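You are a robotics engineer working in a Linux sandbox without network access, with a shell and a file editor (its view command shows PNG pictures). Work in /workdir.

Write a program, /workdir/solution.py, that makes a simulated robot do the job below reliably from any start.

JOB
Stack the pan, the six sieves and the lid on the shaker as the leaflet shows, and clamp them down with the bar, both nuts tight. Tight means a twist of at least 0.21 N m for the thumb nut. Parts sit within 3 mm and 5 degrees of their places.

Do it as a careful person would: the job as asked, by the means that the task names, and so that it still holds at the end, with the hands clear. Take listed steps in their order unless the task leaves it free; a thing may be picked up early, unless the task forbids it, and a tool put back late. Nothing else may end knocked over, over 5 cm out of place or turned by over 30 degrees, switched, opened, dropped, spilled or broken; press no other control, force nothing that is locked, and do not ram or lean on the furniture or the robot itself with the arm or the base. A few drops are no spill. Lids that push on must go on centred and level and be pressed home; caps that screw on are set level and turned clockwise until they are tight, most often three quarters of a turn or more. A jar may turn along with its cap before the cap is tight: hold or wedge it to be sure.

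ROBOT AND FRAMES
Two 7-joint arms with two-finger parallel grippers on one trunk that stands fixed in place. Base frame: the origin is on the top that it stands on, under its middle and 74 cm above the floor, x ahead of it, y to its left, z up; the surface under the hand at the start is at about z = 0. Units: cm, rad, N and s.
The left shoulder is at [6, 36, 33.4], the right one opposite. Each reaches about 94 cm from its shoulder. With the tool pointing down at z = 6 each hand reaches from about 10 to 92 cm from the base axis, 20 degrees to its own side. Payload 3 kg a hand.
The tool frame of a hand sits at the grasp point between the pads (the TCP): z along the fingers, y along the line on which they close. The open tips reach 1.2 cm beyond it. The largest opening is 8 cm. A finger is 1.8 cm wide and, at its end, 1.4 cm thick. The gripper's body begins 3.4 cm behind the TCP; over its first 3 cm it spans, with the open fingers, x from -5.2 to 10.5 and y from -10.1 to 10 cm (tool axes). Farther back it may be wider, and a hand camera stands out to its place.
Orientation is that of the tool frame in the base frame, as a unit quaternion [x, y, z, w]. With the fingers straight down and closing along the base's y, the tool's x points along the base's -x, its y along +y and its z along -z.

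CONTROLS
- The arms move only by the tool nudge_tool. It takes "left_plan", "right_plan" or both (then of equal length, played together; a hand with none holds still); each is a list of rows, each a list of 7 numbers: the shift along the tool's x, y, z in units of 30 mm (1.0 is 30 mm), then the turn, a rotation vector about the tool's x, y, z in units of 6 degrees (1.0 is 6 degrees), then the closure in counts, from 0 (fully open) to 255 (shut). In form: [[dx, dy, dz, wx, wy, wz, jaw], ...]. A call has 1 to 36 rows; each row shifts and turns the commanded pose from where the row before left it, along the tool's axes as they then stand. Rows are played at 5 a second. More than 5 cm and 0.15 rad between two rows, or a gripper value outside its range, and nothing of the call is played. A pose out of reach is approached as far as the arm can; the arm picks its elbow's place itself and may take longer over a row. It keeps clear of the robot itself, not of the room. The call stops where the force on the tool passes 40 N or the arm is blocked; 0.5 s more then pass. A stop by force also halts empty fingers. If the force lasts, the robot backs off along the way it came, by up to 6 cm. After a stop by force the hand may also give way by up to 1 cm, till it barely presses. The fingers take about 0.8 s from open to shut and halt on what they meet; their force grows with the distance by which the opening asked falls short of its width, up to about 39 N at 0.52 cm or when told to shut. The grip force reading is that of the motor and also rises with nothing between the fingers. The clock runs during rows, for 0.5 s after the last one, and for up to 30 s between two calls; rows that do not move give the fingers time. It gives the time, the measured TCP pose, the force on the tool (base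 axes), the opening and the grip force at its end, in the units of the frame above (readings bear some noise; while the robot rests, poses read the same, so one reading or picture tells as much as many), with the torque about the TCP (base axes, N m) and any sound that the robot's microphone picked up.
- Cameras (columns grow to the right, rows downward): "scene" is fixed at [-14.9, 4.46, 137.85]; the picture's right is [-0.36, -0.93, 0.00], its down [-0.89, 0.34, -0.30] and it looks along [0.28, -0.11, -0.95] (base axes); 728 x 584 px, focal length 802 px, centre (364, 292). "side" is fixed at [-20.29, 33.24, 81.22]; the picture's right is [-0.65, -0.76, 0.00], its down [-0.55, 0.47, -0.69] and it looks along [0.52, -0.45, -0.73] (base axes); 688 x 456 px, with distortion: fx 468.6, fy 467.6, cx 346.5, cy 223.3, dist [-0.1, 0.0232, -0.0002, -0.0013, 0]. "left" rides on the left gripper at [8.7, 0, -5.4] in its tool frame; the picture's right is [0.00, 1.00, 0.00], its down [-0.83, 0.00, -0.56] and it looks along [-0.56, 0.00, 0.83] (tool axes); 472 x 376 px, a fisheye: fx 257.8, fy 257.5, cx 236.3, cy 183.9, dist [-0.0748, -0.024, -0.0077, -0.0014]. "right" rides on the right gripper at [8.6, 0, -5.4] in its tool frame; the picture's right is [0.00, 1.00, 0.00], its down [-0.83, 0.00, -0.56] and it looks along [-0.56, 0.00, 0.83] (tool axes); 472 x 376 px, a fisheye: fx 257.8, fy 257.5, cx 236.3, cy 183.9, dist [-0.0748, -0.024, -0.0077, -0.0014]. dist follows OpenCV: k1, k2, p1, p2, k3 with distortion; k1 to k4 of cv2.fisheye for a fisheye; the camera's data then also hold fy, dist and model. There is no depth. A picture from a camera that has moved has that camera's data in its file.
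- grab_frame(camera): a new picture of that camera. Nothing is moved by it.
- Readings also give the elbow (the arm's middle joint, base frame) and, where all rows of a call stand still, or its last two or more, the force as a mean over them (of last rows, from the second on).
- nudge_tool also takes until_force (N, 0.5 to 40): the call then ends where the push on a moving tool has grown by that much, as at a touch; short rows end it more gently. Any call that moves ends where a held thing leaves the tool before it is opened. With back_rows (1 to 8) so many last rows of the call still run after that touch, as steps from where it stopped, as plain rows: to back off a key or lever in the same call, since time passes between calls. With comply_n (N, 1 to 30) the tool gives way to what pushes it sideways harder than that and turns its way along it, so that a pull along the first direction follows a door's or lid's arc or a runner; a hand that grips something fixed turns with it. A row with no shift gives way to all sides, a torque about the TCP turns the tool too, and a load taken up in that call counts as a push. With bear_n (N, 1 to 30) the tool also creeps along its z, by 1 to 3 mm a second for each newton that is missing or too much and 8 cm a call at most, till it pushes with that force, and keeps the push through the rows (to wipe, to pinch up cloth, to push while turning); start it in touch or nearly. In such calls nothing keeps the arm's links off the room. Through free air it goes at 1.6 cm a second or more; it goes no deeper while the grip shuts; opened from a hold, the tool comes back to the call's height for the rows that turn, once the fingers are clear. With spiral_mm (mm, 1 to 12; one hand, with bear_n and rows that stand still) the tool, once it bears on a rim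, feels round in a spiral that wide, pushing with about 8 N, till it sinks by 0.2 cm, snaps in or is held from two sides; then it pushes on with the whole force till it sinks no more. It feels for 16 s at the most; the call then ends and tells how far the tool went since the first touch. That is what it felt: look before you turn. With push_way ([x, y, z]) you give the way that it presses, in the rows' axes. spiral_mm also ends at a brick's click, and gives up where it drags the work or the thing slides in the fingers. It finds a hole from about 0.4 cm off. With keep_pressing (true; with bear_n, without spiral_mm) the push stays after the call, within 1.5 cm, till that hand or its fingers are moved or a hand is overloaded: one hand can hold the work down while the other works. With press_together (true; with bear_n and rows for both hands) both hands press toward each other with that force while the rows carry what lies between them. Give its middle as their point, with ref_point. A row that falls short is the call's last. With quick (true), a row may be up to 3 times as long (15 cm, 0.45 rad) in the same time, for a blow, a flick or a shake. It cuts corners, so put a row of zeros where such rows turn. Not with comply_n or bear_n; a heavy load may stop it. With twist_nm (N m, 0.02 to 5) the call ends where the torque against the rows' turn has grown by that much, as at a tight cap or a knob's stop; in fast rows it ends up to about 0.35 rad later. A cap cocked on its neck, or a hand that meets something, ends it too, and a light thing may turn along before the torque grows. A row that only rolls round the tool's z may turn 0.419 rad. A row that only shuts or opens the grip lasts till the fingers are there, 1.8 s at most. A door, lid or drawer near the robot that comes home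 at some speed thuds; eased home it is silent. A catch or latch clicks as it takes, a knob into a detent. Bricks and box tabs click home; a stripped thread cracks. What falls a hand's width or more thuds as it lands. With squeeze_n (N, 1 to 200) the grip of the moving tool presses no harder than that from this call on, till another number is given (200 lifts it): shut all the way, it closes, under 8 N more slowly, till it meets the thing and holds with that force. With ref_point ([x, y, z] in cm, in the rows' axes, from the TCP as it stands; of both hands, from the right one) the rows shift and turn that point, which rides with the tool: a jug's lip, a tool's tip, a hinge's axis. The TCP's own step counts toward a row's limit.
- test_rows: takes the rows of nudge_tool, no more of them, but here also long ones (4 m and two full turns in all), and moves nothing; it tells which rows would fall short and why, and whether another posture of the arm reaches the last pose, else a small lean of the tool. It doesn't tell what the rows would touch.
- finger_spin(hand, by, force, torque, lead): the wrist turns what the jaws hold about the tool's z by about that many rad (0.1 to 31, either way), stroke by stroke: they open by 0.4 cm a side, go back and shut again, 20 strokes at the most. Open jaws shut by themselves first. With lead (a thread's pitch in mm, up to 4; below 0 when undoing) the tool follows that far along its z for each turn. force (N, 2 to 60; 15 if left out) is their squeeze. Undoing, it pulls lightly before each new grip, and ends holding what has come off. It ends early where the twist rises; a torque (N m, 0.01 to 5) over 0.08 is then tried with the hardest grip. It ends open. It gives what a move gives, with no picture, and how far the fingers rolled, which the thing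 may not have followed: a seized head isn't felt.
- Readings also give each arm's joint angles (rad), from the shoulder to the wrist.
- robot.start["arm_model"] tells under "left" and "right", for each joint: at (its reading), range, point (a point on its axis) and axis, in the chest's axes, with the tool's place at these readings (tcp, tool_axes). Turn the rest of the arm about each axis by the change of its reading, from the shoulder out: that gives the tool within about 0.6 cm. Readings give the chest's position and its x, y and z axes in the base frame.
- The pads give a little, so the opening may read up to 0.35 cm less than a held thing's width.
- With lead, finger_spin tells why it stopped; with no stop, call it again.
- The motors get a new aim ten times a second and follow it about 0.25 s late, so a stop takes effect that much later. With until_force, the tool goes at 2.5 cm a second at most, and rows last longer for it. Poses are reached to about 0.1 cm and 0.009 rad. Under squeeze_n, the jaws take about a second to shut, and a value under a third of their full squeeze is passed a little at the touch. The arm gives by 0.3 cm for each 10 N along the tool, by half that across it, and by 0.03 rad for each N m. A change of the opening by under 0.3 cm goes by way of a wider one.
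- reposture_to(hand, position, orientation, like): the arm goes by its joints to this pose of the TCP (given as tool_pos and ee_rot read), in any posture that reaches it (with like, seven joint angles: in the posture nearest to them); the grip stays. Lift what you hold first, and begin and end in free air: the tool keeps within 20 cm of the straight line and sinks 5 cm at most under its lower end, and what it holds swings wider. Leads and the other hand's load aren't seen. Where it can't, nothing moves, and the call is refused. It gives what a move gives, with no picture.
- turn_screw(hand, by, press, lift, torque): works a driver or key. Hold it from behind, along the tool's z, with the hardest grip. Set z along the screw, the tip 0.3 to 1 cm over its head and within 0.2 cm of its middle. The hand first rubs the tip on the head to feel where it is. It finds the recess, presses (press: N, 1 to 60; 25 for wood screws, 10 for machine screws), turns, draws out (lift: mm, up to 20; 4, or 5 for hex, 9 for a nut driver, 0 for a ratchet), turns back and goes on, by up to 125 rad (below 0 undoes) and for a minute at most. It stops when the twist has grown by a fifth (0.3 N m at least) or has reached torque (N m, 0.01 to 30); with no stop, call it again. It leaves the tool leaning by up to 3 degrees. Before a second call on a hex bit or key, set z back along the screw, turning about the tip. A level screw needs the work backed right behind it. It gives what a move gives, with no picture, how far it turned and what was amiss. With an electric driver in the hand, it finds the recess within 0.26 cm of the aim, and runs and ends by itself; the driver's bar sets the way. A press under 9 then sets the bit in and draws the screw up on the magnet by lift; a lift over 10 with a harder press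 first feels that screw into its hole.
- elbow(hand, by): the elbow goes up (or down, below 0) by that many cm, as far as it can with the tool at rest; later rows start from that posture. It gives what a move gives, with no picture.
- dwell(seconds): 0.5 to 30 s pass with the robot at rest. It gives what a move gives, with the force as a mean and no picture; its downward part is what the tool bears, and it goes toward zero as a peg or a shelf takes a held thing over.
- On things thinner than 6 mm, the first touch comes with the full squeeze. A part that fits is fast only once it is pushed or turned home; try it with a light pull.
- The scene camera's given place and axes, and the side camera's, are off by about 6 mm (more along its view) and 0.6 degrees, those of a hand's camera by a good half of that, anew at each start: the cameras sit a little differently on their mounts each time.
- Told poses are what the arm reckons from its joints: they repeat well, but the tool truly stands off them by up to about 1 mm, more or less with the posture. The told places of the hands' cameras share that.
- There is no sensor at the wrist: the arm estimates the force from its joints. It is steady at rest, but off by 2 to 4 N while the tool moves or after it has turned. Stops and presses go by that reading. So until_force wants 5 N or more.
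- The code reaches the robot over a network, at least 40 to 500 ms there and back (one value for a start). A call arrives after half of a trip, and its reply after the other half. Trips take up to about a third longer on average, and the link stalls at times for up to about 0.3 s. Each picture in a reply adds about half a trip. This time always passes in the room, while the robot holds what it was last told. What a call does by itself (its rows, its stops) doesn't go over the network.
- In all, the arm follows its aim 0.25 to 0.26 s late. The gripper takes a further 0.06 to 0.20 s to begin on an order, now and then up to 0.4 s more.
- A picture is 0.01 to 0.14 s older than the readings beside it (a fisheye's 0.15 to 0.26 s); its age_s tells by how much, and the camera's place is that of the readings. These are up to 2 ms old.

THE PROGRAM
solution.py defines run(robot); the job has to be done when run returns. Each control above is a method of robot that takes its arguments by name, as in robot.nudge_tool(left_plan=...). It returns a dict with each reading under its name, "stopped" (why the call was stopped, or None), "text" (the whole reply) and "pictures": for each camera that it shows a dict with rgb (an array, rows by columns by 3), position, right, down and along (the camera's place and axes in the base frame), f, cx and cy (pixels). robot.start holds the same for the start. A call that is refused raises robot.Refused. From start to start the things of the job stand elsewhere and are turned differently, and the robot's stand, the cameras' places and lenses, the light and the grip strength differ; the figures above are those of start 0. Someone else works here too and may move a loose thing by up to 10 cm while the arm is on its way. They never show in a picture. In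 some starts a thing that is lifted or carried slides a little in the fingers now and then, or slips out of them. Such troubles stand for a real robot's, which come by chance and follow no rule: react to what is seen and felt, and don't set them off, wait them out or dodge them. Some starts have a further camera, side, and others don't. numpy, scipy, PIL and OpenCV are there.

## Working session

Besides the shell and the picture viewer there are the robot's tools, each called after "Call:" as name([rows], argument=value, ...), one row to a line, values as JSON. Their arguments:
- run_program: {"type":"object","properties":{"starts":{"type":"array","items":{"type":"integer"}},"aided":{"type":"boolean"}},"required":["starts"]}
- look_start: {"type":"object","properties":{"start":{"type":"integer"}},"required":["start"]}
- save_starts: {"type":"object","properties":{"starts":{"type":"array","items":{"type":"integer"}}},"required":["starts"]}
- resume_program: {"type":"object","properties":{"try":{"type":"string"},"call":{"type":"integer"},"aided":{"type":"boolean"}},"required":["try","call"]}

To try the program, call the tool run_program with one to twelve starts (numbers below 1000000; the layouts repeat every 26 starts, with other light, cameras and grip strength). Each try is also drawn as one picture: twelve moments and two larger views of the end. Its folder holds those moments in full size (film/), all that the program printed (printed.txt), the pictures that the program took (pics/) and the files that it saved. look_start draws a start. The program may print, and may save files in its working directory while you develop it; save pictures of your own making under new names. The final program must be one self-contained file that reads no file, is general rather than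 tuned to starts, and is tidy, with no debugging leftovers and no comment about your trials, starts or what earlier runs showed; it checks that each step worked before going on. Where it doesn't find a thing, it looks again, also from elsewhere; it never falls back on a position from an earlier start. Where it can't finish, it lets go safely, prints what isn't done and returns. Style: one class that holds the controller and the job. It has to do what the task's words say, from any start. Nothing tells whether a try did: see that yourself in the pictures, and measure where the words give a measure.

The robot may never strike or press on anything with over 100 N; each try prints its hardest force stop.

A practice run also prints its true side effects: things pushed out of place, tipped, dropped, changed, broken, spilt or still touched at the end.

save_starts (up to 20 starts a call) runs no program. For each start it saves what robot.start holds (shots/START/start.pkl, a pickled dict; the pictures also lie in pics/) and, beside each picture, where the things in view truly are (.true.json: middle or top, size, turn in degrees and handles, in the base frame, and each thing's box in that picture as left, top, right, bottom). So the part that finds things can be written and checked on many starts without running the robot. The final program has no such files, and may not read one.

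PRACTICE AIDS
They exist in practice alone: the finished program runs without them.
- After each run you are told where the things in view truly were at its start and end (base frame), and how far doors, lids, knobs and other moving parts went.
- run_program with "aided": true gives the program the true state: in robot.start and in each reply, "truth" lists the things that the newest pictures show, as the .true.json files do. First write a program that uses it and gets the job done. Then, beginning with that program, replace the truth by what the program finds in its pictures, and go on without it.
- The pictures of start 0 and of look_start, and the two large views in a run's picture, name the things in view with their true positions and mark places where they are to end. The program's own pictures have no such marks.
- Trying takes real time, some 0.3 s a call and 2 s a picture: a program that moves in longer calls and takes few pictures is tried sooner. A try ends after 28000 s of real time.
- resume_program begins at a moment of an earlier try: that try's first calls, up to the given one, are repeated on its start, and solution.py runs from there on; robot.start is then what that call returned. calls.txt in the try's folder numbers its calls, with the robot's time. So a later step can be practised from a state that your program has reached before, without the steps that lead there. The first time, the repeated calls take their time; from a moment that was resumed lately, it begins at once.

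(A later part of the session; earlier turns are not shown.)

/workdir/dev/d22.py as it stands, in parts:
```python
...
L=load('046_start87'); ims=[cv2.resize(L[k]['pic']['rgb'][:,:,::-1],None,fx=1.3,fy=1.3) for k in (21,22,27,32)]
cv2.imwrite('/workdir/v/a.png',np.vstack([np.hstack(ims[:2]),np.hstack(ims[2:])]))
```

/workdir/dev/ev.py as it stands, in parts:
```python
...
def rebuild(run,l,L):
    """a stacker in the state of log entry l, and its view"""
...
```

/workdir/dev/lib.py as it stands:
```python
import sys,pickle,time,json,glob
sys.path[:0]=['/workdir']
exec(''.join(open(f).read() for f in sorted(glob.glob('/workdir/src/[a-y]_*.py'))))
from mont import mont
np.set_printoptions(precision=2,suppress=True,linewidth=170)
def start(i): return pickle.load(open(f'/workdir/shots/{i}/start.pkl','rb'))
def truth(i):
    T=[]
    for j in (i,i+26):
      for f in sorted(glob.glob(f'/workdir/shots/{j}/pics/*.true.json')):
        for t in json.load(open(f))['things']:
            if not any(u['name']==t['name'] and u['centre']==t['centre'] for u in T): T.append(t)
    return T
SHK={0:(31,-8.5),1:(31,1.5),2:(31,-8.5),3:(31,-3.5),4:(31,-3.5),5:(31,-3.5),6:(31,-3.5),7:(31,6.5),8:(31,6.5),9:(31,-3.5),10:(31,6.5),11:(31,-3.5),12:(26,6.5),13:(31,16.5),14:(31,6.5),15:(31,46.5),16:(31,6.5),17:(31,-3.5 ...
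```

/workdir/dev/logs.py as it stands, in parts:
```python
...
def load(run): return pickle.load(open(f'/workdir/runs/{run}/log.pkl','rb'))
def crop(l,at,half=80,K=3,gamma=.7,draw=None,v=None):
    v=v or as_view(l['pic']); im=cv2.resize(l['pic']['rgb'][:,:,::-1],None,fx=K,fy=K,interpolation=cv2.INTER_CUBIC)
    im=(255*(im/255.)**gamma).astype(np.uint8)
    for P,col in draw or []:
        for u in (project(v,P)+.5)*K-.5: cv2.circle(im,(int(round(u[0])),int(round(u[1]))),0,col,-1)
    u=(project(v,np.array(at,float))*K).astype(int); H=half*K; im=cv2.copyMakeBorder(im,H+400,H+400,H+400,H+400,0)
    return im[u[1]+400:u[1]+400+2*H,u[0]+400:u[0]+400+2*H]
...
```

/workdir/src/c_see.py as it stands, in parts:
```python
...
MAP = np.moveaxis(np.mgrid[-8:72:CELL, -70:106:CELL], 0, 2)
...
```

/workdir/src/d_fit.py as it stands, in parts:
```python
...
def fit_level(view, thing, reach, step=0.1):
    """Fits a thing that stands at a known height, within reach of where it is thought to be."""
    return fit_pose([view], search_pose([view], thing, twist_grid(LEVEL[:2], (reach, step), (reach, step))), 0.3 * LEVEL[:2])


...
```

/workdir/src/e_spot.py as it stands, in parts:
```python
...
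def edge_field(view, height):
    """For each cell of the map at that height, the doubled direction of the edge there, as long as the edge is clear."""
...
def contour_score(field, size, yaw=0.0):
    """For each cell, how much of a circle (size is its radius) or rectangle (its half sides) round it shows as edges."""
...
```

```bash
cd /workdir; cat src/p_job.py; cat dev/logs.py
```

```text
    # ------------------------------------------------------------ picking up and setting down

    def examine(self, hand, thing):
        """Measures a thing from close by; tells whether it is there, and what it was taken for."""
        name, view = thing["name"], self.look(hand)
        if not self.knows(thing) or thing["name"] != name:
            return False
        fit = fit_bar(view, thing) if name == "bar" else fit_level(view, thing, 0.6)
        if fit["match"] < 0.3:
            self.forget(thing)
            return False
        thing.update(at=fit["at"], axes=fit["axes"])
        return True

    def grip(self, hand, thing, way):
        """From close above a thing: goes down and shuts the fingers on it; tells whether they hold it properly."""
        point, axes = grip_pose(thing, way)
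        if not (self.slide(hand, *back_along(way, point, axes, 3.5))
                and self.slide(hand, point, axes, step=0.5, until_force=10)):
            return False
        self.set_opening(hand, 0, squeeze_n=SQUEEZE)
        if abs(self.width(hand) + 0.1 - SHAPES[thing["shape"]]["width"]) > 0.4:
            self.set_opening(hand, SHAPES[thing["shape"]]["opening"])
            return False
        tcp, axes = self.pose(hand)
        self.held[hand] = dict(way["load"], at=(thing["at"] - tcp) @ axes * [1, 0, 1], thing=thing)
        return True

    def drag(self, hand, thing, way):
        """From close above a thing: presses on its top, pulls it along and comes back a little higher."""
        point, axes = grip_pose(thing, way)
        self.slide(hand, *back_along(way, point, axes, 2))
        self.slide(hand, point - UP, axes, step=0.15, until_force=6)
        self.slide(hand, self.aim[hand][0] + way["pull"], step=0.55, bear_n=8)
        thing.update(at=thing["at"] + (self.pose(hand)[0] - point) * [1, 1, 0], misses=0, shifted=True)
        self.slide(hand, self.pose(hand)[0] + 1.5 * UP)
        self.slide(hand, point + 1.5 * UP)

    def take(self, thing, way):
        """From the top of a way: looks at the thing, grips it and lifts it; tells whether the hand then holds it."""
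        hand, name = way["hand"], thing["name"]
        top, self.working = self.aim[hand], hand
        self.set_opening(hand, way["opening"])

        def in_reach(back):
            point, axes = grip_pose(thing, way)
            return (self.knows(thing) and thing["name"] == name and np.linalg.norm(point - way["point"]) < 3
                    and np.linalg.norm(turn_between(axes, way["axes"])) < 0.3
                    and self.line_is_free(hand, *back_along(way, point, axes, back), thing))

        if np.linalg.norm(way["back"]) > 10:
            self.look(hand)
        if in_reach(7):
            low = back_along(way, *grip_pose(thing, way), 7)
            if self.slide(hand, *low) and self.examine(hand, thing) and in_reach(0):
                low = back_along(way, *grip_pose(thing, way), 7)
                if "pull" in way:
                    self.drag(hand, thing, way)
                elif self.grip(hand, thing, way):
                    self.forget(thing)
                else:
                    self.failed.append(way)
                self.slide(hand, *low, step=2)
            self.slide(hand, *top)
        return self.held[hand] is not None

    def check_load(self, hand, view):
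        self.held[hand].update(fit_load(view, self.held[hand], *self.pose(hand)))

    def let_go(self, hand, opening):
        self.held[hand] = None
        self.set_opening(hand, opening)

    def set_aside(self, hand, name=None, offset=0.0):
        """Sets the load down on a free spot of the bench."""
        for _ in range(4):
            load = self.held[hand]
            way = load and self.reach(chain(self.spot_ways(hand, name, offset), self.spot_ways(hand)))
            if not way:
                continue
            self.check_load(hand, self.look(hand))
            point, axes = tool_for(load, way["at"], rot_z(way["yaw"]))
            if distance(way["at"] + 2 * UP, self.obstacles()) < SHAPES[load["shape"]]["radius"] + 1:
                continue
            top = self.aim[hand]
            self.slide(hand, point + 4.5 * UP, axes)
            self.slide(hand, point + 1.2 * UP, step=0.5, until_force=10)
            self.slide(hand, point - 0.8 * UP, step=0.15, until_force=8)
            if self.held[hand]:
                self.let_go(hand, SHAPES[load["shape"]]["opening"])
                if load["shape"] == "bar on edge":
                    self.lay_flat(hand)
                if load["thing"].get("fallen"):
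                    self.fell_at = way["at"]
                else:
                    self.things.append(dict(load["thing"], **way["thing"], shifted=True, misses=0))
            self.slide(hand, *top)

    def lay_flat(self, hand):
        """With the open fingers round the bar, which stands on its edge: tips it over to a free side."""
        point, axes = self.aim[hand]
        self.slide(hand, point + 1.2 * UP)
        for side in (axes[:, 1], -axes[:, 1]):
            if self.line_is_free(hand, point + 1.2 * UP + 3.5 * side, axes):
                self.slide(hand, point + 1.2 * UP + 3.5 * side, step=0.4, until_force=10)
                break

    def turn_over(self, giver):
        """Hands the load to the other hand, which grips it from its other side."""
        load, taker = self.held[giver], OTHER[giver]
        shape, facing = OTHER_SIDE[load["shape"]], rot_vec([np.pi / 2 * MIRROR[giver][0], 0, 0])
        poses = [tool_for(load, HANDOVER, facing @ rot_z(spin)) for spin in np.radians(range(0, 360, 45))]
        goals = [dict(hand=giver, point=point, axes=axes, cost=0.0) for point, axes in poses]
        if not self.reach(self.approaches(goals, self.obstacles(), self.tool_balls(giver))):
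            return
        tcp, tool = self.pose(giver)
        axes = tool @ load["axes"] @ rot_vec([np.pi, 0, 0])
        thing = dict(load["thing"], shape=shape, axes=axes, at=tcp + tool @ load["at"] - SHAPES[shape]["height"] * axes[:, 2])
        grip = dict(hand=taker, cost=0.0, load=held_as(shape), roll=0, floor=0, opening=SHAPES[shape]["opening"])
        back = 12 * axes[:, 2]
        goals = [grip_goal(dict(thing, at=thing["at"] + back), dict(grip, spin=spin)) for spin in (np.pi / 2, -np.pi / 2)]
        for way in islice(self.approaches(goals, self.obstacles(), hand_balls(8)), 4):
            if self.travel(taker, way["top"]):
                self.set_opening(taker, way["opening"])
                if self.grip(taker, thing, dict(way, back=back)):
                    self.let_go(giver, SHAPES[load["shape"]]["opening"])
                self.slide(taker, way["point"], step=2)
                break

    def recover(self, name):
        """After a fall: a part that lies aslant, raised or on another side is set upright on the bench."""
        for _ in range(5):
            site, self.fell_at = self.fell_at, None
            thing = site is not None and self.find_fallen(name, site)
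            if not thing:
                return
            self.things.append(thing)
            way, self.fell_at = self.reach(self.grip_ways(thing, name, 0.0, False)), thing["at"]
            self.forget(thing)
            if not way:
                continue
            hand, top = way["hand"], self.aim[way["hand"]]
            self.opening[hand] = way["opening"]
            if not self.grip(hand, thing, way):
                self.failed.append(way)
            self.slide(hand, *back_along(way, way["point"], way["axes"], 7), step=2)
            self.slide(hand, *top)
            if self.held[hand] and OTHER_SIDE.get(thing["shape"]) in UPRIGHT:
                self.turn_over(hand)
            for hand in HANDS:
                self.set_aside(hand)
        self.fell_at = None

    def fetch(self, name, offset):
        """Picks a part up so that it can go on to its seat, shifting it first where needed; returns the hand."""
        misses = 0
        for _ in range(16):
            self.recover(name)
            thing = self.find(name)
            way = self.reach(self.pick_ways(thing, name, offset))
            if not way:
                thing["misses"] += 2
                self.look_at(thing["at"], (18, 26, 36))
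            elif not self.take(thing, way):
                thing["misses"] += 1
                misses += 1
                if misses > 1:
                    self.failed.append(way)
                if misses % 4 == 3 and self.fell_at is None:
                    self.forget(thing)
                    self.fell_at = thing["at"]
            elif way["direct"]:
                return way["hand"]
            else:
                self.set_aside(way["hand"], name, offset)
        raise Stuck(f"the {name} could not be picked up")

    # ------------------------------------------------------------ seating

    def aim_at_seat(self, hand, name, offset, view):
        """The seat's place: between the shaker's axis and the middle of what lies below, where that shows."""
        at = self.seat_place(hand, name, offset)
        if name in ("bar", "nut") or self.held[hand]["lean"]:
            return at
        below = as_shaker(self.shaker_for.get(hand, self.shaker))
        if self.placed:
            below = dict(shape=shape_of(self.placed[-1]), at=self.seat_place(hand, self.placed[-1]), axes=np.eye(3))
        fit = fit_level(view, below, 0.3)
        return at + (fit["match"] > 0.4) * (fit["at"] - at) * [0.6, 0.6, 0]

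    def feel_for_seat(self, hand, point, clear):
        """Lowers the load till it touches, and where that is too high, round about; tells whether it sank home."""
        heights = []

        def touch(shift):
            self.slide(hand, point + shift + clear * UP, step=1.0)
            if self.held[hand]:
                self.slide(hand, point + shift - UP, step=0.15, until_force=8)
            return self.pose(hand)[0][2] - point[2]

        for shift in FEELERS:
            heights.append(touch(shift))
            if not self.held[hand]:
                return False
            if heights[-1] < max(0.16, max(heights) - 0.3):
                return True
            clear = max(heights) + 0.6
            self.slide(hand, point + shift + clear * UP)
            if np.ptp(heights) > 0.3:
                break
        touch(FEELERS[np.argmin(heights) if np.ptp(heights) > 0.3 else 0])
        return False

    def inspect_seat(self, hand, name, at, yaw):
        """From above a seat: the part as it lies there, or None, and how far off it is; up to 1 is good."""
        view = self.picture(hand)
        part = dict(shape=shape_of(name), at=at, axes=rot_z(yaw * (name == "bar")))
        lifts = twist_grid(np.eye(6)[:3], (1.2, 0.15), (1.2, 0.15), (0.6, 0.3)) + [0, 0, 0.6, 0, 0, 0]
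        fits = [fit_pose([view], guess, np.diag([0.2, 0.2, 0.15, 0.04, 0.04, 0.02]))
                for guess in (fit_level(view, part, 0.3), search_pose([view], part, lifts))]
        fit = fits[1] if fits[1]["match"] > fits[0]["match"] + 0.05 else fits[0]
        if fit["match"] < 0.3:
            return None, np.inf
        off, tilt = fit["at"] - at, np.arccos(min(fit["axes"][2, 2], 1))
        return fit, max(np.hypot(*off[:2]) / 0.35, off[2] / 0.25, tilt / 0.055)

    def seat(self, hand, name, offset):
        """Takes the load to the shaker and seats it; tells whether it sits right, or else is to be fetched anew."""
        load = self.held[hand]
        way = self.reach(self.seat_ways(hand, name, load, offset))
        if not way:
            return False
        top, over, clear = self.aim[hand], way["point"] + min(7, way["back"][2]) * UP, CLEAR.get(name, 1.3)
        for attempt in range(4):
            at, sank, fast = self.seat_place(hand, name, offset), False, False
            self.slide(hand, over)
            if self.held[hand]:
                view = self.picture(hand)
                self.check_load(hand, view)
                at = self.aim_at_seat(hand, name, offset, view)
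                point, axes = tool_for(self.held[hand], at, rot_z(way["yaw"]))
                self.slide(hand, point + clear * UP, axes)
                sank = self.feel_for_seat(hand, point, clear)
            if name == "nut" and self.held[hand]:
                fast = self.screw_down(hand, NUT_HOME + SHAPES[name]["grip"])
            self.let_go(hand, SHAPES[load["shape"]]["width"] + 1.2)
            self.slide(hand, self.aim[hand][0] * [1, 1, 0] + over * UP, step=1.5)
            self.slide(hand, over, way["axes"])
            part, fault = self.inspect_seat(hand, name, at, way["yaw"])
            seated = fast if name == "nut" else fault < (1.7 if sank else 1.0)
            if seated or part is None:
                self.fell_at = None if seated else at
                self.slide(hand, *top)
                return seated
            again = dict(way, load=held_as(load["shape"], load["lean"], load["shift"]), spin=way["yaw"],
                         roll=0, floor=0, opening=0)
            if attempt == 3 or not self.grip(hand, dict(load["thing"], at=part["at"], axes=np.eye(3)), again):
                break
            self.slide(hand, self.aim[hand][0] + (clear + 0.5) * UP, step=0.3, until_force=15)
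            if self.state["stopped"] and self.held[hand]:
                self.let_go(hand, SHAPES[load["shape"]]["width"] + 1.2)
                break
        self.slide(hand, self.aim[hand][0] * [1, 1, 0] + over * UP)
        self.slide(hand, *top)
        raise Stuck(f"the {name} does not sit right on the shaker")

    # ------------------------------------------------------------ the nuts

    def spin(self, hand, by, **options):
        """Spins a nut with the fingers and rolls the open hand back; returns the turn and whether the nut resisted."""
        wrist, axes = self.joints(hand)[6], self.aim[hand][1]
        self.state = self.robot.finger_spin(hand=hand, by=by, force=15, lead=np.sign(by) * NUT_PITCH, **options)
        turn, resisted = abs(self.state["fingers rolled"]), self.stopped_by("torque")
        point, rolled = self.aim[hand] = self.pose(hand)
        self.let_go(hand, SHAPES["nut"]["opening"])
        self.slide(hand, point, rolled @ rot_z((wrist - self.joints(hand)[6]) * MIRROR[hand][6] / 2))
        self.slide(hand, point, axes)
        return turn, resisted

    def screw_down(self, hand, height):
        """Runs a nut down till the tool is at that height; tells whether it is tight. One that jams is undone."""
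        turned = 0.0
        for _ in range(6):
            turn, resisted = self.spin(hand, 20, torque=0.3)
            turned += turn
            if resisted and turned < NUT_RUN:
                self.spin(hand, -turned - 4)
                break
            if (resisted or turned > NUT_OVERRUN) and self.wring(hand, height) > TIGHT:
                return True
        return False

    def wring(self, hand, height):
        """Turns a nut with the hardest grip, asking less of each stroke; returns the twist that it withstood."""
        point, axes = np.r_[self.aim[hand][0][:2], height], self.aim[hand][1]
        if not within_limits(follow(hand, self.joints(hand)[None], (0, 0, 0), STROKE * axes[:, 2])).all():
            axes = axes @ rot_z(-STROKE)
        for twist in TWISTS:
            self.slide(hand, point, axes)
            self.set_opening(hand, 0, squeeze_n=200)
            gripped = abs(self.width(hand) - SHAPES["nut"]["width"]) < 0.4
            rode_over = gripped and self.slide(hand, point, axes @ rot_z(STROKE), turn_step=0.05, twist_nm=twist)
            withstood = self.stopped_by("torque")
            self.set_opening(hand, SHAPES["nut"]["opening"])
            if not rode_over:
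                return twist * withstood
        return 0.0

    # ------------------------------------------------------------ the job

    def install(self, name, offset):
        for _ in range(6):
            hand = self.fetch(name, offset)
            if self.seat(hand, name, offset):
                self.placed.append(name)
                return
            self.set_aside(hand, name, offset)
        raise Stuck(f"the {name} could not be brought to its seat")

    def run(self):
        try:
            self.locate_shaker()
            for name, offset in STEPS:
                self.install(name, offset)
            print("The stack is built and clamped.")
        except (Stuck, self.robot.Refused) as trouble:
            print(f"Stopped: {trouble}. Not done: {', '.join(name for name, _ in STEPS[len(self.placed):])}.")
        for hand in HANDS:
            self.set_aside(hand)
            self.park(hand)


def run(robot):
    SieveStacker(robot).run()
from lib import *
def load(run): return pickle.load(open(f'/workdir/runs/{run}/log.pkl','rb'))
def crop(l,at,half=80,K=3,gamma=.7,draw=None,v=None):
    v=v or as_view(l['pic']); im=cv2.resize(l['pic']['rgb'][:,:,::-1],None,fx=K,fy=K,interpolation=cv2.INTER_CUBIC)
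    im=(255*(im/255.)**gamma).astype(np.uint8)
    for P,col in draw or []:
        for u in (project(v,P)+.5)*K-.5: cv2.circle(im,(int(round(u[0])),int(round(u[1]))),0,col,-1)
    u=(project(v,np.array(at,float))*K).astype(int); H=half*K; im=cv2.copyMakeBorder(im,H+400,H+400,H+400,H+400,0)
    return im[u[1]+400:u[1]+400+2*H,u[0]+400:u[0]+400+2*H]
def tr(l,name,near=None):
    T=[t for t in l['truth'] if name in t['name'] and not (name=='bar' and 'rest' in t['name'])]
    if not T: return None
    near=l['state'][l['cam']+'_tool_pos'] if near is None and l['cam'] in HANDS else near
    return min(T,key=lambda t:np.linalg.norm(np.array(t['centre'])-near)) if near is not None else T[0]
CAL=pickle.load(open('/workdir/dev/calib.pkl','rb'))
def view(run,l):
    v=as_view(l['pic']); return remounted(v,CAL[int(run.split('start')[1])][l['cam']][1]) if l['cam'] in HANDS else v
def thing_of(t):
    n=t['name']; c=np.array(t['centre'],float)
    shape={'catch pan':'pan','sieve lid':'lid','thumb nut':'nut','clamp bar':'bar','bar rest':'rest'}.get(n,'sieve' if n.endswith(' sieve') else None)
    if not shape: return None
    z=c[2]-SHAPES[shape]['height']/2
    return dict(shape=shape,name=n.split()[0] if shape=='sieve' else shape,at=np.r_[c[:2],z if z>.2 else 0],axes=rot_z(np.radians(t['yaw'])) if shape in('bar','rest') else np.eye(3),tilt=t.get('tilt'))
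def pts(v,t): return t['at']+seen_outline(v,t)[0]@t['axes'].T
```

```bash
cd /workdir/dev; cat > d30.py <<'E'
from logs import *
import numpy as np
l=load('049_start152')
last=None
for k,p in enumerate(l):
    ts=[t for t in p['things'] if np.linalg.norm(t['at'][:2]-[25.9,1.1])<3]
    s=[(t['name'],t['shape'],np.round(t['at'],1).tolist(),round(t['blur'],2),{a:round(b,2) for a,b in t['votes'].items()},t['sightings'],t['reads'],t['misses']) for t in ts]
    if s!=last: print(k,p['tag'],p['call'],s)
    last=s
E
python d30.py; cat ../runs/049_start152/printed.txt | tail -20
```

```text
0 ring_views 5 []
1 calibrate_hand 8 [('lid', 'lid', [26.5, 0.3, 0.0], 0.6, {}, 1, 0, 0)]
11 take 34 [('lid', 'lid', [25.7, 1.1, 0.0], np.float64(0.57), {}, 15, 0, 0)]
12 examine 36 [('lid', 'lid', [25.8, 1.2, 0.0], np.float64(0.39), {}, 17, 0, 0)]
13 set_aside 43 [('nut', 'nut', [25.5, 1.0, 0.0], np.float64(0.21), {}, 19, 0, 0)]
14 take 52 [('nut', 'nut', [25.5, 1.0, 0.0], np.float64(0.21), {}, 21, 0, 0)]
15 examine 54 [('nut', 'nut', [25.5, 1.0, 0.0], np.float64(0.21), {}, 23, 0, 0)]
16 seat 62 [('nut', 'nut', [25.5, 1.0, 0.0], np.float64(0.21), {}, 25, 0, 0)]
19 examine 75 [('nut', 'nut', [25.5, 1.0, 0.0], np.float64(0.21), {}, 27, 0, 0)]
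25 take 115 [('nut', 'nut', [25.5, 1.0, 0.0], np.float64(0.21), {}, 29, 0, 0)]
26 examine 117 [('nut', 'nut', [25.5, 1.0, 0.0], np.float64(0.21), {}, 31, 0, 0)]
27 seat 125 [('nut', 'nut', [25.5, 1.0, 0.0], np.float64(0.21), {}, 33, 0, 0)]
30 examine 140 [('nut', 'nut', [25.5, 1.0, 0.0], np.float64(0.21), {}, 35, 0, 0)]
32 take 155 [('nut', 'nut', [25.5, 1.0, 0.0], np.float64(0.21), {}, 37, 0, 0)]
33 examine 157 [('nut', 'nut', [25.5, 1.0, 0.0], np.float64(0.21), {}, 39, 0, 0)]
34 set_aside 164 [('nut', 'nut', [25.5, 1.0, 0.0], np.float64(0.21), {}, 41, 0, 0)]
35 take 172 [('nut', 'nut', [25.5, 1.0, 0.0], np.float64(0.21), {}, 43, 0, 0)]
36 examine 174 [('nut', 'nut', [25.5, 1.0, 0.0], np.float64(0.21), {}, 45, 0, 0)]
37 seat 182 [('nut', 'nut', [25.5, 1.0, 0.0], np.float64(0.21), {}, 47, 0, 0)]
42 take 213 [('nut', 'nut', [25.5, 1.0, 0.0], np.float64(0.21), {}, 49, 0, 0)]
43 examine 215 [('nut', 'nut', [25.5, 1.0, 0.0], np.float64(0.21), {}, 51, 0, 0)]
44 seat 223 [('nut', 'nut', [25.5, 1.0, 0.0], np.float64(0.21), {}, 53, 0, 0)]
48 searches 239 [('nut', 'nut', [25.5, 1.0, 0.0], np.float64(0.21), {}, 54, 0, 0)]
49 searches 240 [('nut', 'nut', [25.5, 1.0, 0.0], np.float64(0.21), {}, 56, 0, 0)]
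50 look_at 242 [('nut', 'nut', [25.5, 1.0, 0.0], np.float64(0.21), {}, 58, 0, 0)]
51 look_at 244 [('nut', 'nut', [25.5, 1.0, 0.0], np.float64(0.21), {}, 60, 0, 0)]
52 look_at 246 [('nut', 'nut', [25.5, 1.0, 0.0], np.float64(0.21), {}, 62, 0, 0)]
53 look_at 249 [('nut', 'nut', [25.5, 1.0, 0.0], np.float64(0.21), {}, 64, 0, 0)]
55 look_at 253 [('nut', 'nut', [25.5, 1.0, 0.0], np.float64(0.21), {}, 66, 0, 0)]
57 look_at 258 [('nut', 'nut', [25.5, 1.0, 0.0], np.float64(0.21), {}, 68, 0, 0)]
58 look_at 260 [('nut', 'nut', [25.5, 1.0, 0.0], np.float64(0.21), {}, 70, 0, 0)]
59 look_at 263 [('nut', 'nut', [25.5, 1.0, 0.0], np.float64(0.21), {}, 72, 0, 0)]
63 take 285 [('nut', 'nut', [25.5, 1.0, 0.0], np.float64(0.21), {}, 74, 0, 0)]
64 examine 287 [('nut', 'nut', [25.5, 1.0, 0.0], np.float64(0.21), {}, 76, 0, 0)]
65 seat 295 [('nut', 'nut', [25.5, 1.0, 0.0], np.float64(0.21), {}, 78, 0, 0)]
68 examine 309 [('nut', 'nut', [25.5, 1.0, 0.0], np.float64(0.21), {}, 80, 0, 0)]
72 searches 331 [('nut', 'nut', [25.5, 1.0, 0.0], np.float64(0.21), {}, 81, 0, 0)]
73 searches 332 [('nut', 'nut', [25.5, 1.0, 0.0], np.float64(0.21), {}, 83, 0, 0)]
74 look_at 335 [('nut', 'nut', [25.5, 1.0, 0.0], np.float64(0.21), {}, 85, 0, 0)]
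75 look_at 337 [('nut', 'nut', [25.5, 1.0, 0.0], np.float64(0.21), {}, 87, 0, 0)]
76 look_at 339 [('nut', 'nut', [25.5, 1.0, 0.0], np.float64(0.21), {}, 89, 0, 0)]
81 look_at 354 [('nut', 'nut', [25.5, 1.0, 0.0], np.float64(0.21), {}, 91, 0, 0)]
82 look_at 356 [('nut', 'nut', [25.5, 1.0, 0.0], np.float64(0.21), {}, 93, 0, 0)]
83 look_at 360 [('nut', 'nut', [25.5, 1.0, 0.0], np.float64(0.21), {}, 95, 0, 0)]
ASIDE pan 41
ASIDE blue 102
ASIDE green 145
NOREACH seat 162
ASIDE green 162
ASIDE yellow 202
NOTAKE orange 235; ASIDE orange 273
Stopped: the lid was not found within reach. Not done: lid, bar, nut, nut.
clock 741 calls 365 pics 86 cpu 174
```

```bash
cd /workdir/dev; cat ev.py lib.py; cat > d31.py <<'E'
from logs import *
from ev import *
run='049_start152'
L=load(run)
ims=[]
for k in (11,12,13,14,15):
    v=rebuild(run,L[k],L)
    if isinstance(v,tuple): v=v[0]
    print(k,type(v))
E
python d31.py; cat ../src/d_fit.py
```

```text
from logs import *
class FR: pass
def true_list(T):
    out=[]
    for t in T:
        u=thing_of(t)
        if u: out.append(u)
        elif 'tin' in t['name']: out.append(dict(shape='tin',name='tin',at=np.r_[t['centre'][:2],0]))
    return out
def rebuild(run,l,L):
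    """a stacker in the state of log entry l, and its view"""
    i=int(run.split('start')[1])%26
    r=FR(); r.start=l['state']; r.grab_frame=lambda camera: dict(pictures={camera:l['pic']})
    J=SieveStacker(r); J.shaker=np.r_[SHK[i],0.]; J.held=dict(l['held']); J.placed=list(l.get('placed',[]))
    J.opening=l.get('opening') or {h:J.width(h) for h in HANDS}
    lf=[t for t in truth(i) if t['name']=='leaflet']
    J.set_fixtures(np.r_[np.array(lf[0]['centre'][:2])-[10.3,0],0] if lf else J.shaker+[20.6,0,0])
    c=l['cam']
    if 'mount' in l: J.mounts[c]=[m for m in L if m['cam']==c][-1]['mount']
    elif c in HANDS: J.mounts[c]=CAL[i][c][1]
    return J,J.picture(c)
import sys,pickle,time,json,glob
sys.path[:0]=['/workdir']
exec(''.join(open(f).read() for f in sorted(glob.glob('/workdir/src/[a-y]_*.py'))))
from mont import mont
np.set_printoptions(precision=2,suppress=True,linewidth=170)
def start(i): return pickle.load(open(f'/workdir/shots/{i}/start.pkl','rb'))
def truth(i):
    T=[]
    for j in (i,i+26):
      for f in sorted(glob.glob(f'/workdir/shots/{j}/pics/*.true.json')):
        for t in json.load(open(f))['things']:
            if not any(u['name']==t['name'] and u['centre']==t['centre'] for u in T): T.append(t)
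    return T
SHK={0:(31,-8.5),1:(31,1.5),2:(31,-8.5),3:(31,-3.5),4:(31,-3.5),5:(31,-3.5),6:(31,-3.5),7:(31,6.5),8:(31,6.5),9:(31,-3.5),10:(31,6.5),11:(31,-3.5),12:(26,6.5),13:(31,16.5),14:(31,6.5),15:(31,46.5),16:(31,6.5),17:(31,-3.5),18:(31,16.5),19:(31,6.5),20:(31,6.5),21:(31,26.5),22:(26,31.5),23:(31,-3.5),24:(31,-8.5),25:(26,1.5)}
11 <class 'lib.SieveStacker'>
12 <class 'lib.SieveStacker'>
13 <class 'lib.SieveStacker'>
14 <class 'lib.SieveStacker'>
15 <class 'lib.SieveStacker'>


# ---------------------------------------------------------------- fitting outlines

# The edges that outline a shape: the radius or the half sides, the height, the part that shows and a shift along x.
NEAR, FAR, ALL = 1, -1, 0
EDGES = {
    "shaker": [(3.44, 5.46, NEAR, 0), (3.44, 5.91, FAR, 0), (2.79, 5.89, NEAR, 0), (2.79, 5.48, FAR, 0),
               ((4.53, 7.54), 5.18, NEAR, 0), ((4.53, 7.54), 5.52, FAR, 0), ((6.95, 8.45), 4.07, FAR, 0)],
    "pan": [(2.8, 2.61, NEAR, 0), (2.82, 0.48, NEAR, 0), (2.94, 2.68, FAR, 0), (2.75, 0.71, FAR, 0)],
    "sieve": [(2.79, 2.43, NEAR, 0), (2.94, 2.13, NEAR, 0), (2.91, 0.75, NEAR, 0), (2.96, 2.44, FAR, 0), (2.75, 0.7, FAR, 0)],
    "lid": [(2.88, 1.02, NEAR, 0), (1.55, 0.94, NEAR, 0), (0.94, 3.02, NEAR, 0),
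            (2.91, 0.96, FAR, 0), (1.55, 1.41, FAR, 0), (0.7, 3.18, FAR, 0)],
    "nut": [(1.43, 1.82, NEAR, 0), (1.46, 0.55, NEAR, 0), (1.43, 1.78, FAR, 0), (0.42, 1.79, ALL, 0)],
    "bar": [((7.69, 1.59), 0.0, NEAR, 0), ((7.69, 1.59), 1.14, FAR, 0), (1.0, 1.17, ALL, 0),
            (0.48, 1.16, ALL, STUD_SPAN), (0.48, 1.16, ALL, -STUD_SPAN)],
    "bar on edge": [((7.69, 0.6), 0.0, NEAR, 0), ((7.69, 0.6), 3.17, FAR, 0)],
    "upturned pan": [(2.48, 2.8, NEAR, 0), (2.62, 2.3, NEAR, 0), (2.9, 2.2, NEAR, 0),
                     (2.95, 2.28, FAR, 0), (2.94, 0.05, NEAR, 0)],
    "upturned sieve": [(2.92, 0.3, NEAR, 0), (2.9, 1.7, NEAR, 0), (2.7, 2.05, NEAR, 0),
                       (2.97, 2.0, FAR, 0), (2.42, 2.6, FAR, 0), (2.5, 1.85, FAR, 0)],
    "upturned lid": [(2.45, 3.2, NEAR, 0), (2.92, 2.52, NEAR, 0), (2.97, 2.7, FAR, 0)],
    "upturned nut": [(1.47, 0.2, NEAR, 0), (1.48, 1.26, ALL, 0), (0.86, 1.72, NEAR, 0), (0.41, 1.78, ALL, 0)],
}
LEVEL = np.eye(6)[[0, 1, 5]]
TILTS = rot_vec([0.26 * ring * rot_z(2 * np.pi * k / (1 + 5 * ring))[:, 0] for ring in range(7) for k in range(1 + 5 * ring)])


def outline(shape, eye):
    """Points on the edges of a shape that show from the eye, and the edges' directions, in the shape's frame."""
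    points, tangents = [], []
    for size, height, part, shift in EDGES[shape]:
        if np.ndim(size):
            xs, ys = (np.linspace(0.4 - half, half - 0.4, int(4 * half) + 2) for half in size)
            rows = np.array([(x, s * size[1], 0, s) for s in (1, -1) for x in xs]
                            + [(s * size[0], y, s, 0) for s in (1, -1) for y in ys])
            xy, outward = rows[:, :2], rows[:, 2:]
        else:
            outward = rot_z(np.linspace(0, 2 * np.pi, 8 + int(16 * size), endpoint=False))[:, :2, 0]
            xy = size * outward + [shift, 0]
        shows = part * ((eye[:2] - xy) * outward).sum(1) >= 0
        points.append(at_height(xy[shows], height))
        tangents.append(np.cross(at_height(outward[shows], 0.0), UP))
    return np.concatenate(points), np.concatenate(tangents)


def edge_normals(view, points, tangents):
    pixels = project(view, points)
    along = project(view, points + 0.01 * tangents) - pixels
    return pixels, along[:, ::-1] * [1, -1] / (np.linalg.norm(along, axis=1, keepdims=True) + 1e-9)


def edge_strength(view, pixels, normals):
    """How strongly the picture changes across, and not along, an edge with these normals."""
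    xx, xy, yy = np.moveaxis(sample(view["edges"], pixels, cv2.INTER_CUBIC), -1, 0)
    across = xx * normals[..., 0] ** 2 + 2 * xy * normals[..., 0] * normals[..., 1] + yy * normals[..., 1] ** 2
    return np.maximum(np.sqrt(abs(across)) - np.sqrt(abs(xx + yy - across)), 0) * (sample(view["usable"], pixels) > 0.99)


def match_edges(view, points, tangents, reach):
    """For each point the nearby pixel where an edge runs its way, that edge's normal and the match's weight."""
    pixels, normals = edge_normals(view, points, tangents)
    steps = np.arange(-reach, reach + 0.01, 0.125)
    strength = edge_strength(view, pixels[:, None] + steps[:, None] * normals[:, None], normals[:, None])
    peaks = (strength[:, 1:-1] > strength[:, :-2]) & (strength[:, 1:-1] >= strength[:, 2:])
    strength = strength[:, 1:-1] * peaks
    best = (strength / (1 + (steps[1:-1] / reach) ** 2)).argmax(1)
    found = strength[np.arange(len(best)), best]
    return pixels + steps[1:-1][best, None] * normals, normals, found ** 2 / (found ** 2 + FAINT ** 2)


def moved(thing, twist):
    """A thing after a shift and a turn about its place, six numbers in base axes."""
    return dict(thing, at=thing["at"] + twist[:3], axes=rot_vec(twist[3:]) @ thing["axes"])


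def seen_outline(view, thing):
    """The outline of a thing as a view shows it; from below, that of its other side."""
    shape, eye = thing["shape"], (view["origin"] - thing["at"]) @ thing["axes"]
    if eye[2] > 1 or shape not in OTHER_SIDE:
        return outline(shape, eye)
    top = SHAPES[shape]["height"] * UP
    points, tangents = outline(OTHER_SIDE[shape], top + eye * [1, 1, -1])
    return top + points * [1, 1, -1], tangents


def search_pose(views, thing, twists, penalties=0.0):
    """The thing moved by the one of the twists (n, 6) that best lays its outline on edges, with a score for that."""
    scores = np.zeros(len(twists)) - penalties
    for view in views:
        points, tangents = (local @ thing["axes"].T for local in seen_outline(view, thing))
        _, normals = edge_normals(view, thing["at"] + points, tangents)
        tried = thing["at"] + twists[:, None, :3] + points @ np.swapaxes(rot_vec(twists[:, 3:]), 1, 2)
        strength = edge_strength(view, project(view, tried), normals)
        scores += (strength / (strength + FAINT)).mean(1) / len(views)
    return dict(moved(thing, twists[scores.argmax()]), score=scores.max())


def twist_grid(freedoms, *ranges):
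    """Twists that step through the freedoms (rows of six), each over its range: a reach and a step."""
    steps = [np.arange(-round(reach / step), round(reach / step) + 1) * step for reach, step in ranges]
    return np.stack(np.meshgrid(*steps), -1).reshape(-1, len(ranges)) @ freedoms


def fit_pose(views, thing, freedoms, reaches=(2.5, 1.5, 1.5)):
    """Moves a thing till its outline lies on the edges; each freedom is a twist as large as the doubt about it.

    The thing that is returned also tells the share of its outline that found an edge, and its twist's covariance.
    """
    amounts, steps = np.zeros(len(freedoms)), 1e-3 * np.eye(len(freedoms))
    for reach in reaches:
        now, matches = moved(thing, amounts @ freedoms), []
        for view in views:
            points, tangents = seen_outline(view, now)
            edges = match_edges(view, now["at"] + points @ now["axes"].T, tangents @ now["axes"].T, reach)
            matches.append((view, points, *edges))
        weights = np.concatenate([match[-1] for match in matches])

        def misses(amounts):
            there = moved(thing, amounts @ freedoms)
            return np.concatenate([((project(view, there["at"] + points @ there["axes"].T) - pixels) * normals).sum(1)
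                                   for view, points, pixels, normals, _ in matches])

        slopes = np.stack([misses(amounts + step) - misses(amounts - step) for step in steps], 1) / 2e-3
        for _ in range(6):
            miss = misses(amounts)
            weighted = slopes.T * weights / (1 + (miss / 0.6) ** 2)
            spread = np.linalg.inv(weighted @ slopes + np.eye(len(amounts)))
            amounts = amounts - spread @ (weighted @ miss + amounts)
    return dict(moved(thing, amounts @ freedoms), doubt=freedoms.T @ spread @ freedoms,
                match=float((weights / (1 + (misses(amounts) / 0.8) ** 4)).mean()))


def fit_level(view, thing, reach, step=0.1):
    """Fits a thing that stands at a known height, within reach of where it is thought to be."""
    return fit_pose([view], search_pose([view], thing, twist_grid(LEVEL[:2], (reach, step), (reach, step))), 0.3 * LEVEL[:2])


def fit_round(view, shape, centre):
    """Fits a round thing on the bench to a circle that was seen, which may be its edge at any height."""
    drift = on_sight(view, centre, centre[2] + 1) - centre
    freedoms = np.c_[rot_z(np.arctan2(drift[1], drift[0])).T[:2], np.zeros((2, 3))]
    guess = dict(shape=shape, at=on_sight(view, centre, 1.5) * [1, 1, 0], axes=np.eye(3))
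    twists = twist_grid(freedoms, (0.3 + 1.2 * np.hypot(*drift[:2]), 0.12), (0.36, 0.12))
    return fit_pose([view], search_pose([view], guess, twists), 0.3 * LEVEL[:2])


def fit_bar(view, bar):
    """Fits the bar, which may lie on the bench, on its rest or aslant between the two."""
    fits, yaw = [], np.arctan2(bar["axes"][1, 0], bar["axes"][0, 0])
    for height, pitch in [(0, 0), (1.4, 0)] + [(7.7 * abs(pitch), pitch) for pitch in (-0.16, -0.1, 0.1, 0.16)]:
        guess = dict(bar, at=on_sight(view, bar["at"], height), axes=rot_z(yaw) @ rot_y(pitch))
        guess = search_pose([view], guess, twist_grid(LEVEL, (0.75, 0.15), (0.75, 0.15), (0.075, 0.015)))
        fits.append(fit_pose([view], guess, np.diag([0.3, 0.3, 0.15, 0.04, 0.04, 0.03])))
    return max(fits, key=lambda fit: fit["match"])


def fit_fallen(views, shape, centre):
    """Fits what lies near the first view's line of sight to centre.

    That is any round thing that stands on the bench, or else one of this shape that lies raised, aslant or upside down.
    """
    size, fits = SHAPES[shape], []
    middles = [on_sight(views[0], centre, height) for height in (1.3, 2.6, 3.9, 5.5, 7.0)]
    shifts, free = twist_grid(LEVEL[:2], *[(1.5, size["radius"] / 10)] * 2), np.diag([0.5, 0.5, 0.7, 0.15, 0.15, 0.15])
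    for view in views[1:]:
        for other in (*UPRIGHT, OTHER_SIDE[shape]):
            guess = fit_level(view, dict(shape=other, at=middles[0] * [1, 1, 0], axes=np.eye(3)), 2.0, 0.15)
            fits.append((fit_pose(views, guess, np.diag([0.3, 0.3, 0.05, 0.02, 0.02, 0.02])), 0.0))
        soft, eye = softened(view), view["origin"]
        for side, handicap in ((shape, 0.02), (OTHER_SIDE[shape], 0.05)):
            guesses = [search_pose([soft], dict(shape=side, at=at - axes[:, 2] * size["height"] / 2, axes=axes), shifts)
                       for axes, at in product(TILTS, middles) if axes[:, 2] @ (eye - at) > 0.35 * np.linalg.norm(eye - at)]
            for guess in sorted(guesses, key=lambda guess: -guess["score"])[:8]:
                fits.append((fit_pose(views, fit_pose([view], guess, free, (4, 2)), free, (6, 4, 2.5, 1.5)), handicap))
    fit, _ = max(fits, key=lambda pair: pair[0]["match"] - pair[1])
    return dict(fit, axes=Rotation.align_vectors([fit["axes"][:, 2]], [UP])[0].as_matrix())


def fit_fallen_bar(views, centre):
    """Fits the bar near centre, which may lie raised, aslant or on its edge; an outline with holes counts for more."""
    fits, soft, heights = [], [softened(view) for view in views], (0.6, 1.6, 2.6, 4.0, 5.5, 7.5)
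    shifts, free = twist_grid(LEVEL[:2], (4, 0.25), (4, 0.25)), np.diag([0.7, 0.7, 0.7, 0.15, 0.15, 0.15])
    for view in soft:
        flat = max((search_pose([view], dict(shape=shape, at=centre * [1, 1, 0], axes=rot_z(yaw)), shifts)
                    for shape, yaw in product(BARS, YAWS)), key=lambda guess: guess["score"])
        flat, guesses = fit_pose([view], flat, np.diag([0.3, 0.3, 0.05]) @ LEVEL, (4, 2)), []
        for ups, shape, roll in product(product(heights, repeat=2), BARS, (-0.5, 0.0, 0.5)):
            tip, tail = (on_sight(view, middle_of(flat) + end * BAR_HALF[0] * flat["axes"][:, 0], up)
                         for end, up in zip((1, -1), ups))
            x, y, z = tip - tail
            axes = Rotation.from_euler("ZYX", (np.arctan2(y, x), -np.arctan2(z, np.hypot(x, y)), roll)).as_matrix()
            guess = dict(shape=shape, at=(tip + tail - SHAPES[shape]["height"] * axes[:, 2]) / 2, axes=axes)
            guesses.append(search_pose(soft, guess, twist_grid(np.c_[axes.T[:2], np.zeros((2, 3))], (1.5, 0.5), (0.6, 0.3))))
        guesses.sort(key=lambda guess: -guess["score"])
        for shape in BARS:
            best = [guess for guess in guesses if guess["shape"] == shape][:3]
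            fits += [fit_pose(views, guess, free, (6, 4, 2.5, 1.5)) for guess in best]
    return max(fits, key=lambda fit: fit["match"] - 0.2 * (fit["shape"] != "bar"))


def fit_load(view, load, tcp, axes):
    """The load as it lies in the fingers now: it may have slid, most likely toward their tips, and tipped."""
    expected = dict(shape=load["shape"], at=tcp + axes @ load["at"], axes=axes @ load["axes"])
    shifts, tip = np.c_[axes.T, np.zeros((3, 3))], np.r_[np.cross(axes[:, 1], expected["at"] - tcp), axes[:, 1]]
    amounts = twist_grid(np.eye(3), (0.6, 0.1), (1.0, 0.1), (0.24, 0.03))
    slid = search_pose([view], expected, amounts @ [shifts[0], shifts[2], tip], abs(amounts) @ [0.15, 0.03, 0.15])
    kept, slid = (fit_pose([view], thing, np.r_[0.04 * shifts, [0.01 * tip]], (2, 1.5)) for thing in (expected, slid))
    if slid["match"] < max(kept["match"] + 0.1, 0.35):
        return dict(load, match=kept["match"])
    return dict(load, at=(slid["at"] - tcp) @ axes * [1, 0, 1], axes=axes.T @ slid["axes"], match=slid["match"])


def as_shaker(place):
    return dict(shape="shaker", at=np.r_[place[:2], 0.0], axes=rot_z(place[2]))


def calibrate(views, place, doubt):
    """From one hand's views of the empty shaker: the shaker's place (x, y, yaw) and how the camera sits on its mount.

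    Each view shows the shaker a little off; that twist is put down to the place, the mount and the arm's own error.
    """
    doubts = np.r_[doubt, doubt, doubt / 10, MOUNT_DOUBT]
    values = np.zeros(len(doubts))
    for reach in (1.6, 0.4, 0.0):
        shaker = as_shaker(place + values[:3])
        normal, push, matched = np.diag(doubts ** -2.0), -values / doubts ** 2, 0
        for view in views:
            view = remounted(view, values[3:])
            seen = search_pose([view], shaker, twist_grid(LEVEL[:2], (reach, 0.1), (reach, 0.1)))
            seen = fit_pose([view], seen, np.diag([0.5, 0.5, 0.5, 0.02, 0.02, 0.03]))
            if seen["match"] > 0.35:
                axes = view["axes"].T
                by_mount = np.block([[-axes, 0 * axes], [np.cross(shaker["at"] - view["origin"], axes), -axes]]).T
                slopes = np.c_[LEVEL.T, by_mount]
                weighted = slopes.T @ np.linalg.inv(seen["doubt"] + by_mount * ARM_DOUBT ** 2 @ by_mount.T)
                normal += weighted @ slopes
                push += weighted @ np.r_[seen["at"] - shaker["at"], turn_between(shaker["axes"], seen["axes"])]
                matched += 1
        values += np.linalg.solve(normal, push)
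    return place + values[:3], values[3:], matched
```

```bash
cd /workdir/dev; cat > d31.py <<'E'
from ev import *
run='049_start152'
L=load(run)
ims=[]
for k in (11,12,13,14,15,16):
    J,v=rebuild(run,L[k],L)
    at=np.array([25.8,1.2,0])
    sc=[contour_score(edge_field(v,2.45),2.85),contour_score(edge_field(v,1.2),2.9),contour_score(edge_field(v,1.2),1.48)]
    near=np.linalg.norm(MAP-at[:2],axis=2)<2
    print(k,L[k]['cam'],v['origin'],[round(float(s[near].max()),2) for s in sc],[(s,round(fit_level(v,dict(shape=s,at=at,axes=np.eye(3)),.6)['match'],2)) for s in ('lid','nut','sieve','pan')])
    ims.append(crop(L[k],at,half=60,v=v))
cv2.imwrite('/workdir/v/a.png',np.hstack(ims[:4]))
E
python d31.py
```

```text
11 right [33.88  5.23 36.37] [0.94, 0.94, 0.96] [('lid', 0.85), ('nut', 0.72), ('sieve', 0.45), ('pan', 0.44)]
12 right [33.95  5.17 15.45] [0.52, 0.59, 0.78] [('lid', 0.59), ('nut', 0.41), ('sieve', 0.24), ('pan', 0.19)]
13 right [ 28.78 -12.97  36.42] [0.92, 0.93, 0.94] [('lid', 0.83), ('nut', 0.65), ('sieve', 0.38), ('pan', 0.4)]
14 left [33.84 -9.2  40.69] [0.94, 0.95, 0.96] [('lid', 0.75), ('nut', 0.55), ('sieve', 0.48), ('pan', 0.54)]
15 left [33.83 -9.12 19.64] [0.74, 0.76, 0.68] [('lid', 0.69), ('nut', 0.42), ('sieve', 0.23), ('pan', 0.26)]
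16 left [23.81 31.53 25.15] [0.67, 0.68, 0.71] [('lid', 0.7), ('nut', 0.53), ('sieve', 0.32), ('pan', 0.38)]
```

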